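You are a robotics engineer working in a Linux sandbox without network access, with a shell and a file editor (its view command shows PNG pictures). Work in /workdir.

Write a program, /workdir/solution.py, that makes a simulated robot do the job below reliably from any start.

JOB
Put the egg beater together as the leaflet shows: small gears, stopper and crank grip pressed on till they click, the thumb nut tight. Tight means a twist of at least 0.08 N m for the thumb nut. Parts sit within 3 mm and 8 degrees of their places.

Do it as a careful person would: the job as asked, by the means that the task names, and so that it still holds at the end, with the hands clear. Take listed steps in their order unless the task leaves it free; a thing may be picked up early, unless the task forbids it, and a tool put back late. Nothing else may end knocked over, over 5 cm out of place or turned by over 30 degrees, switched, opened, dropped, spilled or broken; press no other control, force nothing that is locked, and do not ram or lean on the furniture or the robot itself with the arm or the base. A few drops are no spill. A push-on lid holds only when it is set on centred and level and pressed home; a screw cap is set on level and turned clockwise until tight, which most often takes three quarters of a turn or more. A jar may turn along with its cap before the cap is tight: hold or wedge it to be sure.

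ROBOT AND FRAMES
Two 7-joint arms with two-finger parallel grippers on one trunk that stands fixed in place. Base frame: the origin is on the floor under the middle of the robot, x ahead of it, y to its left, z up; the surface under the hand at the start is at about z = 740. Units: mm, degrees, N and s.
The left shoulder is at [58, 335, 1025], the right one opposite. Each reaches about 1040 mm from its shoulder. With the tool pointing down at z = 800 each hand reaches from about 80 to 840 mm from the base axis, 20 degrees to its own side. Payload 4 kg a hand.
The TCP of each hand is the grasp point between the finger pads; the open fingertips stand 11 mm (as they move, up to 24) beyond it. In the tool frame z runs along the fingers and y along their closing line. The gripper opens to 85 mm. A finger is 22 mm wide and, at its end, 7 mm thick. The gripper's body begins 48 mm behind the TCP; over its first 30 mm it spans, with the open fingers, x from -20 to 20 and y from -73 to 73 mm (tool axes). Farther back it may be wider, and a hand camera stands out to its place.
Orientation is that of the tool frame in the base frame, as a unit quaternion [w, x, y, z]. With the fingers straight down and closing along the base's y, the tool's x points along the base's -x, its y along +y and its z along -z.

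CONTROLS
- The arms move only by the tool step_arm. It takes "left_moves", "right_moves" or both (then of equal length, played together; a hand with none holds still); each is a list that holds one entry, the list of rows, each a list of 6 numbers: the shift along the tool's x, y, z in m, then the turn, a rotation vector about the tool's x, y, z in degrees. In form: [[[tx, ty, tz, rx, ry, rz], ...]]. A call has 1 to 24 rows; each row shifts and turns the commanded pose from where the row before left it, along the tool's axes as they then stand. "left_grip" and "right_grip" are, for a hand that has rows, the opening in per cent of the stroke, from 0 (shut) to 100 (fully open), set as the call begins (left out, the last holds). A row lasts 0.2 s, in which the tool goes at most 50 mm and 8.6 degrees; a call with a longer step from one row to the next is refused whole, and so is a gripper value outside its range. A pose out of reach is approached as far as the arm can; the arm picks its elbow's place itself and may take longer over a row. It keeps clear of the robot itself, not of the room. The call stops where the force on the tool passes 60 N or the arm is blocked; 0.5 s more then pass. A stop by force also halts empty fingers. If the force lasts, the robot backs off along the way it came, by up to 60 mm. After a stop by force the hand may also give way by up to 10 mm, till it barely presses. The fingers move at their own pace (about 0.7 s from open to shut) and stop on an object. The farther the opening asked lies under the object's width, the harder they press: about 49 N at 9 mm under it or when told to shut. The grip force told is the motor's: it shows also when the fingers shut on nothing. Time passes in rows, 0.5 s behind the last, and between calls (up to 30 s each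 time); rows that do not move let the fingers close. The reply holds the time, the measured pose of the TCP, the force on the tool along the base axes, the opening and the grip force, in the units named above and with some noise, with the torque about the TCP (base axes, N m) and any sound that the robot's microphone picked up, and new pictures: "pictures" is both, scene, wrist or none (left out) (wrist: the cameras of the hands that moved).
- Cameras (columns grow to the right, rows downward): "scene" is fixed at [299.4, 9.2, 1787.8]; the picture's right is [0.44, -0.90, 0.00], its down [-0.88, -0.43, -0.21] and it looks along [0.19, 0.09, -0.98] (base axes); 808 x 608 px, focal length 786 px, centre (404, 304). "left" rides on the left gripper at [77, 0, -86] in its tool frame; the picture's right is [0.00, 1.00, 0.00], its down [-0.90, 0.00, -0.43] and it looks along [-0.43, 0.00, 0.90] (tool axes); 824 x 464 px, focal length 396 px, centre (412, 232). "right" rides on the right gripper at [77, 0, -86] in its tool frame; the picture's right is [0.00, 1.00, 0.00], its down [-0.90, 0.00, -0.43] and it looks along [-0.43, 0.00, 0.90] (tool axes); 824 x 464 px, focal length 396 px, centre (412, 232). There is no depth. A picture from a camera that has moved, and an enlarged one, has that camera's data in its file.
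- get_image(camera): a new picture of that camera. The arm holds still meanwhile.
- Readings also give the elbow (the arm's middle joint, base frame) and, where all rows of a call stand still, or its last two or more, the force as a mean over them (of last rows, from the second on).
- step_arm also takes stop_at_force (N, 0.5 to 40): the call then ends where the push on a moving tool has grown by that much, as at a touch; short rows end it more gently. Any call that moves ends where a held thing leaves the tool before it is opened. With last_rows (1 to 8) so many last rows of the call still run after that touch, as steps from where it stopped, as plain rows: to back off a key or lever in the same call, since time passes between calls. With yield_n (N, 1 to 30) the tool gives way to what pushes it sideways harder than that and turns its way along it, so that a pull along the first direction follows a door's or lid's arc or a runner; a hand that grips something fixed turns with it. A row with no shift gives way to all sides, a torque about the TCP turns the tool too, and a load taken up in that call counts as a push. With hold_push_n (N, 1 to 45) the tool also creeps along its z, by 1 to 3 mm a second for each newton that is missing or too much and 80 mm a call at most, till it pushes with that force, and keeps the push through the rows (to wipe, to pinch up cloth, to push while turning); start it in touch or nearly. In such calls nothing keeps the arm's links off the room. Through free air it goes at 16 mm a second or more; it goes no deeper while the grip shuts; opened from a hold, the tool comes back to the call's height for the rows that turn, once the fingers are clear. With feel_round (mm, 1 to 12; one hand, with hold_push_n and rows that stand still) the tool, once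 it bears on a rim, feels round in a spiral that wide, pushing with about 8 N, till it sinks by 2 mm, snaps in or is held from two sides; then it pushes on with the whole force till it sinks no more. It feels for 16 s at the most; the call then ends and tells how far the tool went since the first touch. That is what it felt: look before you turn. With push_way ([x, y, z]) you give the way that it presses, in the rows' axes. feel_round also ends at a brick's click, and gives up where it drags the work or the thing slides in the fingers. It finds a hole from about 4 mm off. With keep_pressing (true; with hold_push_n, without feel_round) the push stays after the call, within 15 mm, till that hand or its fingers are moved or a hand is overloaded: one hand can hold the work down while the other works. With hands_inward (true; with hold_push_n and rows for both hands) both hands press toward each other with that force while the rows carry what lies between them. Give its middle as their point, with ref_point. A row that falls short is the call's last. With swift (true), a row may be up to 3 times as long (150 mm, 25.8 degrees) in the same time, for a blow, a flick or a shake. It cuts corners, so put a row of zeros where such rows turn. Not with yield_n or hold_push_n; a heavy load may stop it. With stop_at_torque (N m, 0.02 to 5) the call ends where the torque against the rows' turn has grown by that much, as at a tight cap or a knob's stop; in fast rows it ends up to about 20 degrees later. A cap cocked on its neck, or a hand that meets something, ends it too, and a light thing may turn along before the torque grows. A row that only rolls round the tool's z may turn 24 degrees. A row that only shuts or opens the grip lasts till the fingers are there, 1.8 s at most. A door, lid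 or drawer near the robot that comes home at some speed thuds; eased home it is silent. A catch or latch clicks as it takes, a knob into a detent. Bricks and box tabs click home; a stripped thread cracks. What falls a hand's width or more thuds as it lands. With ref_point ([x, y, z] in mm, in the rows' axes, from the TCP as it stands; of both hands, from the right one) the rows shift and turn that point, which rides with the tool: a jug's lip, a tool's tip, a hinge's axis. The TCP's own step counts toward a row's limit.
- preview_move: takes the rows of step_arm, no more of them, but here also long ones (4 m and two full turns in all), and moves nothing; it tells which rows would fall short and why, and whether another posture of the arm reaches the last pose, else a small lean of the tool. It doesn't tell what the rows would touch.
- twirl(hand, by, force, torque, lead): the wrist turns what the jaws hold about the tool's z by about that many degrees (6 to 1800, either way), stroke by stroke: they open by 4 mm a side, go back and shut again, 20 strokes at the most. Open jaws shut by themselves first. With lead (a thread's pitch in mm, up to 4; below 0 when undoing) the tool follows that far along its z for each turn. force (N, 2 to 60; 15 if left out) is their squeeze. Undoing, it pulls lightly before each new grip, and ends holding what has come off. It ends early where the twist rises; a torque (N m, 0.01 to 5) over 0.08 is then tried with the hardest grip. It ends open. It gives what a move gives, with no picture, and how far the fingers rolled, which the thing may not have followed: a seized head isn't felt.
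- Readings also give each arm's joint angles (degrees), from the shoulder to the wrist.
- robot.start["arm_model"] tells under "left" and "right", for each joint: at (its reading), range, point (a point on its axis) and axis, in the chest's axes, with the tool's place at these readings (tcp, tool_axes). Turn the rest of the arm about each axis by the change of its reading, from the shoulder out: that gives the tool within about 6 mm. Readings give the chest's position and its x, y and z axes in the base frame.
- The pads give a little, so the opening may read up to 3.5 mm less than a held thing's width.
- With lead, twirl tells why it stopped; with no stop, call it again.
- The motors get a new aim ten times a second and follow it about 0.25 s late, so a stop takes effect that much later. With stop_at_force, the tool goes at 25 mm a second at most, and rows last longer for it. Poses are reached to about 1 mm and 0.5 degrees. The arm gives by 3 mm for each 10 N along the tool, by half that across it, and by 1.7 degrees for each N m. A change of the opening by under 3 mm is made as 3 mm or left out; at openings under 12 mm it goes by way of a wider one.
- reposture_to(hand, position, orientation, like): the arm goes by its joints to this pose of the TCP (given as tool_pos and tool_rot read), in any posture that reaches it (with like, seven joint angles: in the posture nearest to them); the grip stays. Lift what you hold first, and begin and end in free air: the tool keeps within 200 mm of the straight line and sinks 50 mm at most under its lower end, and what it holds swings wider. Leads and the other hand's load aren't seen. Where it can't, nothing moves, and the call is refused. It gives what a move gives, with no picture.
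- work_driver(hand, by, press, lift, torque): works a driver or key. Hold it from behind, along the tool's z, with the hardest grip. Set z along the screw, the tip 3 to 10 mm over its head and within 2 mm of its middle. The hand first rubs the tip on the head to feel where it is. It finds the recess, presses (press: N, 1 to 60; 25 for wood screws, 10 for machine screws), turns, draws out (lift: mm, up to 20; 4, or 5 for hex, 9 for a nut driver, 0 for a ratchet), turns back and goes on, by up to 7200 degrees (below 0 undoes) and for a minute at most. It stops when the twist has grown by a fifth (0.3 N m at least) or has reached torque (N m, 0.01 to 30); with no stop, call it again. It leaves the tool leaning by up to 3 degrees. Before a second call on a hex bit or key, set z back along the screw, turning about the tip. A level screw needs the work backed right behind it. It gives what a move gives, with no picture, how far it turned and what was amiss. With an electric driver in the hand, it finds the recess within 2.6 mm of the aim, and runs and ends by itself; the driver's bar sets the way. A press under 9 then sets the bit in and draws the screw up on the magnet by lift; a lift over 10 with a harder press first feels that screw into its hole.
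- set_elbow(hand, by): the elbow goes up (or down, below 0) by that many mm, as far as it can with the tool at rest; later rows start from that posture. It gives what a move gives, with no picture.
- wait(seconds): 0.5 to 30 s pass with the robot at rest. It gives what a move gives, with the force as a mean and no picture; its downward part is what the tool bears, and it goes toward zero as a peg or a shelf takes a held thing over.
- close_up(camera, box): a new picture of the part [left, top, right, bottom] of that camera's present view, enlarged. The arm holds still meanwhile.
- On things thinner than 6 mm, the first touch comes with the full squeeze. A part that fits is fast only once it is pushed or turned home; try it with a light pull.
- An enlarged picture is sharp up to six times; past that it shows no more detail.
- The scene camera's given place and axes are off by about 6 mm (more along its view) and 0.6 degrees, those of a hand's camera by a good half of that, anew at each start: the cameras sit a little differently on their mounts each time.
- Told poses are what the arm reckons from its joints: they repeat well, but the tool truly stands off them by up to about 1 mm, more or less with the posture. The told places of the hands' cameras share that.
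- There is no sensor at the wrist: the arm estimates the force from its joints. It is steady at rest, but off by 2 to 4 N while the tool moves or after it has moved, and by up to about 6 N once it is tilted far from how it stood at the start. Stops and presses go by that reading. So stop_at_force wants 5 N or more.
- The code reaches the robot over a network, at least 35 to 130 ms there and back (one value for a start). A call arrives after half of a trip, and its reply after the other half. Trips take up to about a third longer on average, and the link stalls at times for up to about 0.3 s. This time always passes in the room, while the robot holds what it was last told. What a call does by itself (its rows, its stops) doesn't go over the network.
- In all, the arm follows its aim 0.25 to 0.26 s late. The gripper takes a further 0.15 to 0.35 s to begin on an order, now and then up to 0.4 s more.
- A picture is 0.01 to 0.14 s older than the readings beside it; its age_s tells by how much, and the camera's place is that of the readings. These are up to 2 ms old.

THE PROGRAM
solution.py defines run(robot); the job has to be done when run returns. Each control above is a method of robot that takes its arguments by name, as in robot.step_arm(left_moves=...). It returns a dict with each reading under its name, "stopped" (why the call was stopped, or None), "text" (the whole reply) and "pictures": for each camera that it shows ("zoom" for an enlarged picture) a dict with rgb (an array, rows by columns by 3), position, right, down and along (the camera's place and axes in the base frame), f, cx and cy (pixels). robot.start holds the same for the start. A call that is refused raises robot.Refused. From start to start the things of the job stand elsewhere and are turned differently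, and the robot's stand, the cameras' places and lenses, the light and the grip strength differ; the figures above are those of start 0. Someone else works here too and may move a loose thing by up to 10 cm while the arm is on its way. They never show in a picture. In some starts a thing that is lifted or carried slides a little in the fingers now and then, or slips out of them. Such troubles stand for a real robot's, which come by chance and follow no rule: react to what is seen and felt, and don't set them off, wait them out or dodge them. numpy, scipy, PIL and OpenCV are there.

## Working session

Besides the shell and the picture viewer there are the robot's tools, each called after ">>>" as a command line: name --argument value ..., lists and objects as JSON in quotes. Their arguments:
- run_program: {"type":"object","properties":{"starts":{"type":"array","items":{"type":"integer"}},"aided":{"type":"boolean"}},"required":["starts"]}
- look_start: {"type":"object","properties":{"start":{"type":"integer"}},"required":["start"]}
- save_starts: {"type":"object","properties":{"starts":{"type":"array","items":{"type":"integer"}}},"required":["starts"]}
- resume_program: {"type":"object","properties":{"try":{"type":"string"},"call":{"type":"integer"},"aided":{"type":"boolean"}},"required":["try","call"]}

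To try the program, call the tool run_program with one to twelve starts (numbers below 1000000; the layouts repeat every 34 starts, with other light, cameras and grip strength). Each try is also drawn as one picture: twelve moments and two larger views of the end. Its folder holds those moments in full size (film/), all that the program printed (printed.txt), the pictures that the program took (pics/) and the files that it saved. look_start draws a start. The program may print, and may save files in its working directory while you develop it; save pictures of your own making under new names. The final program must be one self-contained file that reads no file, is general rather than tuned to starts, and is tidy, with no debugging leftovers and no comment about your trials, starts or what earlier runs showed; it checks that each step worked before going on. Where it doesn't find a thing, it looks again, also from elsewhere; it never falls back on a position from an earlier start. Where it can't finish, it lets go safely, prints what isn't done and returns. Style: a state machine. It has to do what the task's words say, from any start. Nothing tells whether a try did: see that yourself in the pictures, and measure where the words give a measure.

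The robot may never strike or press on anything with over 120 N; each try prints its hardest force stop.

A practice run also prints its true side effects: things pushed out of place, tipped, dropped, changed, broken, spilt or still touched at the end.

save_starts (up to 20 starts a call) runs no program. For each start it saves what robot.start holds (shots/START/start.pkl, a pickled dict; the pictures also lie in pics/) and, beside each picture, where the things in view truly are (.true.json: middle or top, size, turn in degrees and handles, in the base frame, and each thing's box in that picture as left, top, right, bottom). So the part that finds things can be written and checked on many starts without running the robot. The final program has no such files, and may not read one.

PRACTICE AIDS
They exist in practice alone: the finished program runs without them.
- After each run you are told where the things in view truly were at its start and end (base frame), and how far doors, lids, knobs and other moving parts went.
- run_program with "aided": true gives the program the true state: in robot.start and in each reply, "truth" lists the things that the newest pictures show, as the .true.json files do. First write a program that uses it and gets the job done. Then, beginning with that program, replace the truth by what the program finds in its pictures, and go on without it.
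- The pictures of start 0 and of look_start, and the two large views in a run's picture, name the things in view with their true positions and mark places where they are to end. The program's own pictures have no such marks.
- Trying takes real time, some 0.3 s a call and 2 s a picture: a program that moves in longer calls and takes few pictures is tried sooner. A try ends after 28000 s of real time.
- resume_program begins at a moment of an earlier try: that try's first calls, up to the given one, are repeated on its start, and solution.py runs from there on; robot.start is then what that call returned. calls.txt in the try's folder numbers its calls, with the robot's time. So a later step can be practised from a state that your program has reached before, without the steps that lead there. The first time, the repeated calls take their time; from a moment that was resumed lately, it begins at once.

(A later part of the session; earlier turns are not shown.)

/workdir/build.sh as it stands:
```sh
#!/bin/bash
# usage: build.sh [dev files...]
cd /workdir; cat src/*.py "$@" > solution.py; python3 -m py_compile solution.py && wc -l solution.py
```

```bash
cd /workdir && ./build.sh && wc -l src/*.py solution.py && cmp solution.py v/final_3.py && echo same
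```

```text
2774 solution.py
   115 src/10_geometry.py
   210 src/20_shapes.py
   337 src/30_vision.py
   225 src/40_kit.py
    53 src/45_gripper.py
   106 src/50_world.py
   275 src/60_arm.py
   172 src/65_finding.py
    56 src/70_views.py
   166 src/72_lookout.py
   277 src/75_planning.py
   228 src/80_steps.py
   554 src/90_assembly.py
  2774 solution.py
  5548 total
same
```

```bash
cd /workdir && cat src/90_assembly.py
```

```text
# ---------------------------------------------------------------------------
# The state machine
# ---------------------------------------------------------------------------

class Assembly:
    """Each state is a method that returns the next one; trouble in any of them leads to recover."""

    HOVER = 9.0
    WIRE_ROOM = 6.0
    MOST_SETBACKS = 8
    PROBES = np.vstack([np.zeros(3), ring(1.0, 0.0, 6), np.zeros(3), ring(2.0, 0.0, 12)])
    ROUND = 7
    TURN = 120
    STEADYING_FORCE = 10.0

    def __init__(self, robot):
        self.robot = robot
        self.world = World()
        self.arms = [Arm(robot, side, self.world) for side in ("left", "right")]
        self.arms[0].partner, self.arms[1].partner = self.arms[::-1]
        self.lookout = Lookout(self.world, self.arms)
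        self.work = Work(self.world, self.lookout)
        self.step = self.work.steps[1]
        self.calibrated = self.relaying = self.on_the_work = self.deck_just_found = self.looked_over = False
        self.plan = self.goal = self.trouble = None
        self.twins, self.probes, self.views, self.doubts = [], [], [], []
        self.crank_settings = 0

    def run(self):
        self.go_on(self.survey)

    def go_on(self, state):
        while state is not None:
            try:
                state = state()
            except (Trouble, self.robot.Refused) as trouble:
                self.trouble = trouble
                state = self.recover

    @property
    def part(self):
        return self.step.part

    @property
    def arm(self):
        return self.plan.arm

    # Getting to know the table

    def survey(self):
        self.lookout.survey()
        self.work.step_for(TUB).part = self.world.the(TUB)
        return self.calibrate

    def calibrate(self):
        for arm in self.arms[::-1]:
            self.lookout.calibrate(arm)
        self.calibrated = True
        return self.take_stock

    def look_afresh(self):
        self.work.find()
        return self.search_table if self.part in self.world.things else self.search_seat

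    def search_seat(self):
        """A part that has been lost may have come to lie in its place."""
        step = self.step
        step.part, self.twins = Thing(step.kind, self.work.seat(step).raised(step.rest)), []
        if not self.lookout.inspect(step.part, 20.0):
            return self.search_table
        self.world.things.append(step.part)
        return self.judge

    def search_table(self):
        self.lookout.look_afresh(self.part)
        return self.take_stock

    def take_stock(self):
        self.lookout.take_stock([step.kind for step in self.work.steps if not step.done])
        return self.next_step

    # Fetching a part

    def next_step(self):
        self.step, self.on_the_work = next((step for step in self.work.steps if not step.done), None), False
        if self.step is None:
            return self.look_it_over
        seat = self.work.seat(self.step)
        loose = self.world.loose(self.step.kind)
        if not loose:
            raise Trouble(f"no loose {self.step.kind.name} is to be seen")
        self.step.part, *self.twins = sorted(loose, key=lambda thing: thing.pose.distance(seat))
        return self.locate

    def locate(self):
        if not (self.lookout.inspect(self.part, 8.0) or self.lookout.inspect(self.part, 35.0)):
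            raise Trouble(f"the {self.part.kind.name} is not where it was")
        return self.judge if self.work.has_caught(self.step) else self.choose_grasp

    def target(self):
        step, work, rise = self.step, self.work, self.step.entry + self.HOVER
        if step.kind is DECK:
            work.face_tub()
            return Target(work.seat(step), step.period, rise)
        marks = work.base.pose.apply(DECK.shape.points)
        if work.hangs_in_hole(step):
            return Target(work.seat(step, self.part.pose), 360, rise, marks)
        return Target(work.seat(step), step.period, rise, marks)

    def choose_grasp(self):
        step, planner = self.step, Planner(self.part, self.arms, self.step.grasps_tried)
        self.part.pose, self.on_the_work = planner.pose, False
        target = self.target()
        direct, relay = planner.to(target), None
        if direct is None or (direct.cost > 7.0 and not self.relaying):
            relay = planner.by_way_of_mat(target, np.inf if direct is None else direct.cost - 1.0)
        if direct is None and relay is None:
            if not self.twins:
                raise Trouble(f"the {step.kind.name} cannot be taken as it lies")
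            step.part = self.twins.pop(0)
            return self.locate
        self.plan, self.relaying = relay or direct, relay is not None
        return self.sight_tub if step.kind is DECK and not self.relaying else self.pick

    def sight_tub(self):
        """Measure the tub with the arm that will bring the deck, which then hides it."""
        arm, tub = self.arm, self.work.base
        arm.travel((self.plan.goal @ self.plan.holding).raised(50.0), opening=STROKE)
        pose, merit = fit_closely(tub.shape, tub.pose, [arm.look()], 5.0, LEVEL, self.world.screens(tub.middle))
        if merit > PLAIN:
            tub.pose = pose
        elif self.world.shelf(self.part.pose.p) is None:
            raise Trouble("the tub is not where it was")
        return self.pick

    def pick(self):
        arm, plan, part = self.arm, self.plan, self.part
        tool = part.pose @ plan.taking
        self.step.grasps_tried.append((arm, tool))
        arm.travel(backed(tool, STAND_OFF), [tool, tool.shifted(plan.way_out * STAND_OFF)], plan.grasp.opening)
        view, screens = arm.look(part.middle, part.shape.radius + 6.0), self.world.screens(part.middle, (part,))
        pose, merit = fit_closely(part.shape, part.pose, [view], 3.0, across(view, part.pose), screens, 4)
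        if merit > 0.4:
            part.pose, tool = pose, pose @ plan.taking
        elif self.world.shows(part, view.camera.p) > 0.6:
            raise Trouble(f"the {part.kind.name} is not where it was")

        arm.go([backed(tool, 22.0)], 12.0)
        for _ in range(2):
            if arm.tool.distance(tool) > 1.2:
                arm.touch(tool, 3.0, 9.0)
        if arm.tool.distance(tool) > 2.5:
            raise Trouble(f"the fingers met something on their way to the {part.kind.name}")
        arm.set_gap(0.0)
        if not plan.grasp.hold.fills(arm.gap):
            raise Trouble(f"the fingers missed the {part.kind.name}")

        error = arm.tool.inverse() @ tool
        arm.load = Thing(part.kind, plan.holding.inverse().shifted(error.p * (1.0, 0.0, 1.0)))
        self.world.things.remove(part)
        if self.step.fastening and self.work.offset(self.step)[0] < 6.0 and self.world.shelf(part.pose.p):
            if self.is_engaged():
                return self.leave_in_place
        if self.work.hangs_in_hole(self.step):
            upright = self.work.seat(self.step, part.pose) @ arm.load.pose.inverse()
            arm.go([upright.raised(10.0), upright.raised(STAND_OFF)], 4.0)
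        else:
            arm.go([arm.tool.shifted(plan.way_out * STAND_OFF)], 10.0)
        self.probes = list(self.PROBES[:self.ROUND] if part.kind is DECK else self.PROBES)
        return self.lay_down if self.relaying else self.carry

    # Handling the held part

    def require_hold(self):
        if not self.plan.grasp.hold.fills(self.arm.gap):
            raise Trouble(f"the {self.part.kind.name} has slipped out of the fingers")

    def measure_load(self):
        """See how the part sits in the fingers; the picture, if it shows there."""
        arm, part = self.arm, self.part
        self.require_hold()
        part.pose = arm.tool @ arm.load.pose
        view = arm.look(part.middle - UP * 8.0, part.shape.radius + 14.0)
        pose, merit = fit_held(part.shape, part.pose, view)
        if merit < 0.4:
            return None
        part.pose, arm.load.pose = pose, arm.tool.inverse() @ pose
        return view

    def height(self):
        """How far the held part is above its goal."""
        return float((self.arm.tool @ self.arm.load.pose).p[2] - self.goal.p[2])

    def lower(self, tool, height, stride):
        """Lower the held part, pushing on past light touches, till it is nearly down at a height."""
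        for force in (8.0, 8.0, 12.0):
            touched = self.arm.touch(tool, stride, force)
            self.require_hold()
            if not touched or self.height() < height + 1.3:
                return

    def is_engaged(self):
        """Lift the held part a little. If the deck comes along, the part has taken hold, and is set back."""
        arm, low = self.arm, self.arm.tool
        arm.go([low.raised(4.0)], 4.0)
        self.part.pose = arm.tool @ arm.load.pose
        self.step.engaged = self.work.has_risen(arm.look(), self.part)
        if self.step.engaged:
            arm.touch(low, 1.2, 8.0)
        return self.step.engaged

    def let_go(self):
        arm = self.arm
        self.part.pose, arm.load = arm.tool @ arm.load.pose, None
        self.world.things.append(self.part)
        arm.set_gap(max(self.plan.grasp.hold.width, arm.gap) + PLAY)
        arm.withdraw()

    def lay_down(self):
        """Lay the part on the mat, to take it anew."""
        arm, self.goal = self.arm, self.plan.goal
        tool = self.goal @ arm.load.pose.inverse()
        arm.travel(tool.raised(25.0), [tool])
        self.measure_load()
        tool = self.goal @ arm.load.pose.inverse()
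        if self.plan.grasp.hold is CAGE_HOLD:
            self.let_go_of_cage(tool)
        else:
            self.lower(tool.raised(-15.0), 0.0, 2.0)
            self.let_go()
        return self.locate

    def let_go_of_cage(self, tool):
        """Open just short of the mat, as a push would turn the cage and wedge one of its loops on a finger."""
        self.lower(tool.raised(self.WIRE_ROOM), self.WIRE_ROOM, 2.0)
        self.let_go()
        self.arm.set_gap(0.0)
        if self.arm.gap > 2.0:
            self.step.setbacks = self.MOST_SETBACKS + 1
            raise Trouble("a loop of the whisk is caught on a finger")

    # Putting the part in its place

    def carry(self):
        arm = self.arm
        tool = self.work.seat(self.step, self.plan.goal) @ arm.load.pose.inverse()
        arm.travel(tool.raised(self.step.entry + self.HOVER), [tool])
        return self.align

    def align(self):
        """Measure the part and its seat with one camera from one place, so that the arm's errors drop out."""
        arm, step, work = self.arm, self.step, self.work
        near = self.measure_load()
        if near is None:
            raise Trouble(f"the {step.kind.name} does not show in the fingers")
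        wide = near if step.kind is DECK else arm.look()
        if not (work.track([wide], held=self.part) or self.deck_just_found):
            self.count_setback()
            work.find()
            self.deck_just_found = True
            return self.carry
        self.deck_just_found = False
        work.track_host(step, [near if step.host.kind is WHISK else wide])
        self.goal = work.seat(step, self.part.pose)
        tool = self.goal @ arm.load.pose.inverse()
        if self.world.clearance([tool.raised(step.catch / 2)], self.plan.grasp.skin)[0] < 0.0:
            raise Trouble(f"the {step.kind.name} has slid too far in the fingers")
        arm.settle(tool.raised(step.entry + 3.0))
        return self.set_down

    def set_down(self):
        """Lower the part; where it bears on the rim, lift it and try a little to the side."""
        arm, step = self.arm, self.step
        arm.heard_click, over = False, step.mouth + 2.5
        probes, self.probes = self.probes[:self.ROUND], self.probes[self.ROUND:]
        for probe in probes:
            tool = self.goal.shifted(probe * (1.3 + step.play)) @ arm.load.pose.inverse()
            if self.height() > over + 2.0:
                self.lower(tool.raised(over), over, 3.0)
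            if self.height() > over + 2.0:
                break
            arm.settle(tool.raised(over))
            self.lower(tool.raised(step.rest - 4.5), step.rest, 1.2)
            if step.rest - 3.8 < self.height() < step.catch or (step.fastening == "screw" and self.is_engaged()):
                return self.leave_in_place
            arm.go([tool.raised(over)], 4.0)
        if not self.probes:
            raise Trouble(f"the {step.kind.name} does not go into its place")
        return self.sight_crank if step.host.kind is WHEEL else self.carry

    def sight_crank(self):
        """The crank may have been pushed aside, and the held part hides it from above."""
        views = self.lookout.views_round(self.step.host.part)
        self.work.track(views)
        self.work.track_crank(views)
        return self.carry

    def leave_in_place(self):
        self.let_go()
        self.step.engaged |= self.arm.heard_click and self.step.fastening == "press"
        self.on_the_work = True
        return self.check

    def check(self):
        """See where the part has come to lie; look closely if it doesn't seem right."""
        step, part, work = self.step, self.part, self.work
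        self.views = views = self.lookout.views_round(part)
        if not work.track(views, part):
            work.find(part)
            self.views = views = self.lookout.views_round(part)
        if work.rides_on_rim(views, part):
            return self.reseat_deck
        pose, merit = fit_closely(part.shape, part.pose, views, 3.0, FREE, work.screens(part))
        if merit > PLAIN:
            part.pose = pose
        if step.kind is DECK:
            work.track_tub()
        work.track_crank(views, part)
        work.track_host(step, views)
        if merit > PLAIN and (work.has_caught(step) if step.fastening else work.is_home(step)):
            return self.judge
        if step.engaged:
            part.pose = work.seat(step, part.pose).raised(float(np.clip(work.offset(step)[1], 0.0, step.rest)))
        elif not (self.lookout.inspect(part, 20.0) or self.lookout.inspect(part, 55.0)):
            self.on_the_work = False
            raise Trouble(f"the {part.kind.name} is not to be seen in its place")
        return self.judge

    def judge(self):
        """Decide from where the part lies what it needs next."""
        step, work = self.step, self.work
        if step.clicked or (work.is_home(step) and (step.tight or not step.fastening)):
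            work.build_in(step)
            return self.review
        if not (step.fastening and work.has_caught(step)):
            self.count_setback()
            return self.choose_grasp
        self.on_the_work = True
        step.fastenings_tried += 1
        if step.fastenings_tried <= 3:
            return self.press if step.fastening == "press" else self.tighten
        self.doubts.append(step.name)
        work.build_in(step)
        return self.review

    def review(self):
        """A whisk that has been knocked out of its hole has to be put in again."""
        work, self.on_the_work = self.work, False
        for step in work.free_whisks():
            part = step.part
            if fit(part.shape, part.pose, self.views, 2.0, LEVEL, work.screens(part))[1] > PLAIN:
                continue
            found = self.lookout.inspect(part, 25.0)
            if found and work.is_home(step):
                work.build_in(step)
                continue
            step.done = part.built_in = False
            step.setbacks += 1
            if not found:
                self.world.things.remove(part)
        return self.next_step

    @staticmethod
    def reach_first(options, way):
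        """Bring the first arm that can to the start of its way; way gives the poses and the opening for an option."""
        for arm, tool in options[:40:5]:
            with contextlib.suppress(OutOfReach):
                (start, *onward), opening = way(tool)
                arm.travel(start, onward, opening)
                return arm, tool
        raise OutOfReach("no arm reaches the part on the work")

    def press(self):
        """Press the part home with shut fingertips, harder and harder, till it clicks."""
        arm, tool = self.reach_first(plan_presses(self.arms, self.part, self.step.host.part),
                                     lambda pose: ([pose.raised(25.0), pose], 0.0))
        arm.heard_click = False
        arm.go([tool.raised(6.0)], 6.0)
        arm.touch(tool.raised(-2.0), 1.5, 6.0)
        arm.press(further=3.0 * (self.step.fastenings_tried > 1))
        self.step.engaged = arm.heard_click
        arm.set_gap(2 * PLAY)
        arm.go([arm.tool.raised(35.0)], 7.0)
        return self.check

    def tighten(self):
        """Turn the nut down in strokes, bearing on it so that the tub doesn't turn along, till it takes a twist."""
        nut, step, hold = self.part, self.step, NUT.holds[0]
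        opening = hold.width + PLAY

        def tool_at(grip, turned):
            return Pose((*self.work.seat(step).p[:2], nut.pose.p[2])).spun(-turned) @ grip

        arm, grip = self.reach_first(plan_strokes(self.arms, nut, hold, self.TURN), lambda grip: (
            [tool_at(grip, 0).raised(30.0)] + [tool_at(grip, self.TURN * k / 2) for k in range(3)], opening))

        def stroke(start, by, pace, **options):
            """Take the nut, turn it, and tell how far that went and what twist it then bore."""
            poses = [tool_at(grip, start + by * share) for share in np.linspace(0, 1, 1 + math.ceil(by / pace))]
            arm.settle(poses[0])
            arm.set_gap(0.0)
            if not hold.fills(arm.gap):
                raise Trouble("the fingers missed the thumb nut")
            arm.bear_down([row_between(a, b) for a, b in zip(poses, poses[1:])] + [STILL] * 3,
                          self.STEADYING_FORCE, **options)
            went, twist = poses[0].angle(arm.tool), arm.twist
            nut.pose = nut.pose.raised(-min(THREAD_PITCH * went / 360, max(self.work.offset(step)[1], 0.0)))
            arm.set_gap(opening)
            arm.go([tool_at(grip, start + went * share) for share in np.linspace(1, 0, 2 + int(went / 8))])
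            return went, twist

        idle_twists = []
        for count in range(round((max(self.work.offset(step)[1], 0.0) / THREAD_PITCH + 2.5) * 360 / self.TURN)):
            if count % 4 == 0:
                self.work.track([arm.look()], nut)
            went, twist = stroke(0, self.TURN, 8.0, stop_at_torque=0.3)
            if went > self.TURN - 4.0:
                idle_twists.append(twist)
            elif self.work.offset(step)[1] < 2.0:
                least = 0.22 + float(np.median(idle_twists[:8] or [0.0]))
                step.tight = all(stroke(0, 12, 1.0)[1] > least for _ in range(2))
                if step.tight:
                    break
        arm.withdraw()
        return self.check

    def reseat_deck(self):
        """Take the deck by its post, or by the nut on that, and let it down into the tub."""
        work, deck, nut = self.work, self.work.base, self.work.step_for(NUT)
        self.count_setback()
        work.track_tub()
        handle, hold = (nut.part, NUT.holds[0]) if nut.done or nut is self.step else (deck, THREAD_HOLD)
        post, back = Pose(handle.pose.p), work.deck_seat() @ deck.pose.inverse()
        arm, grip = self.reach_first(plan_strokes(self.arms, handle, hold), lambda grip: (
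            [post.raised(35.0) @ grip, post @ grip, back @ post @ grip], hold.width + PLAY))
        if not arm.touch(post @ grip, 3.0, 9.0):
            arm.set_gap(0.0)
            if hold.fills(arm.gap):
                seated = back @ arm.tool
                arm.go([arm.tool.raised(7.0), seated.raised(12.0)], 4.0)
                arm.touch(seated.raised(-2.0), 1.2, 8.0)
                work.move(work.deck_seat(), self.step and self.part)
            arm.set_gap(hold.width + PLAY)
        arm.withdraw()
        return self.check if self.step else self.look_it_over

    def set_crank(self):
        """Take the crank by its grip, loosely, and bring it round to where the leaflet shows it."""
        work, step, hold = self.work, self.work.step_for(GRIP), GRIP.holds[0]
        self.crank_settings += 1
        turned, spin = work.crank_turn(), Pose(R=work.step_for(WHEEL).part.pose.R)

        def tool_at(grip, share):
            return work.seat(step.host).spun(share * turned) @ Pose(step.seat) @ grip

        options = [(arm, spin.inverse() @ grip) for arm, grip in plan_strokes(self.arms, step.part, hold)]
        arm, grip = self.reach_first(
            [(arm, grip) for arm, grip in options if abs(grip.R[1, 1]) > 0.85],
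            lambda grip: ([tool_at(grip, 1).raised(35.0), tool_at(grip, 1), tool_at(grip, 0)], hold.width + PLAY))
        work.track([arm.look()])
        if not arm.touch(tool_at(grip, 1), 3.0, 9.0):
            arm.set_gap(hold.width + 1.0)
            arm.go([tool_at(grip, share) for share in np.linspace(1, 0, 5)], 1.0)
            arm.settle(tool_at(grip, 0))
            arm.set_gap(hold.width + PLAY)
        arm.withdraw()
        return self.look_it_over

    # Ending, well or badly

    def count_setback(self):
        step = self.step or self.work.steps[-1]
        step.setbacks += 1
        if step.setbacks > self.MOST_SETBACKS:
            raise Trouble("too many tries have failed")

    def free_hands(self):
        """Lay down what is still held, and take open fingers away from everything."""
        for arm in self.arms:
            if arm.load is not None and self.plan.grasp.hold.fills(arm.gap):
                with contextlib.suppress(Trouble, self.robot.Refused):
                    self.plan.goal = plan_laying_down(arm, self.plan.grasp)
                    self.lay_down()
            if arm.load is not None and self.plan.grasp.hold.fills(arm.gap):
                arm.touch(arm.tool.raised(TABLE - arm.tool.p[2]), 4.0, 8.0)
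            arm.load = None
            if arm.tool.p[2] < MAT + 200.0:
                arm.set_gap(min(arm.gap + PLAY, STROKE))
                arm.withdraw()

    def recover(self):
        step = self.step or self.work.steps[-1]
        print(f"Setback at '{step.name}': {self.trouble}.")
        step.setbacks += 1
        if step.setbacks > self.MOST_SETBACKS + 2:
            return self.finish
        self.free_hands()
        self.relaying = False
        if step.setbacks > self.MOST_SETBACKS:
            return self.finish
        if self.step is None:
            return self.look_it_over
        if not self.calibrated:
            return self.survey
        if self.on_the_work:
            return self.check
        return self.next_step if isinstance(self.trouble, OutOfReach) and step.setbacks < 3 else self.look_afresh

    def look_it_over(self):
        """Make sure that later steps have left the earlier ones as they were."""
        work = self.work
        views = self.lookout.views_round(work.base, distance=110.0)
        if not work.track(views):
            work.find()
            views = self.lookout.views_round(work.base, distance=110.0)
        if work.rides_on_rim(views):
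            return self.reseat_deck
        work.track_tub()
        if not work.covers_tub():
            return self.reseat_deck
        work.track_crank(views)
        if abs(work.crank_turn()) > 1.2 and self.crank_settings < 3:
            return self.set_crank
        if abs(work.crank_turn()) > 7.0:
            self.doubts.append("crank as the leaflet shows it")
        for step in work.steps[2:]:
            part = step.part
            part.pose, _ = fit(part.shape, part.pose, views, 2.0, LEVEL, work.screens(part))
            hits = np.concatenate([Matches(view, part.shape, part.pose, 2.4, work.screens(part)).hits(0.8)
                                   for view in views])
            if not work.is_home(step) or (len(hits) > 40 and hits.mean() < LIKELY):
                self.doubts.append(step.name)
        self.looked_over = True
        return self.finish

    def finish(self):
        for arm in self.arms:
            with contextlib.suppress(Trouble, self.robot.Refused):
                arm.go_home()
        left = [step.name for step in self.work.steps if not step.done]
        if left:
            print(f"Not done: {'; '.join(left)}. The last trouble: {self.trouble}.")
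        elif not self.looked_over:
            print(f"All steps are done, but the work could not be looked over: {self.trouble}.")
        elif not self.doubts:
            print("The egg beater is put together.")
        if self.doubts:
            print(f"Could not make sure of: {'; '.join(dict.fromkeys(self.doubts))}.")


def run(robot):
    Assembly(robot).run()
```

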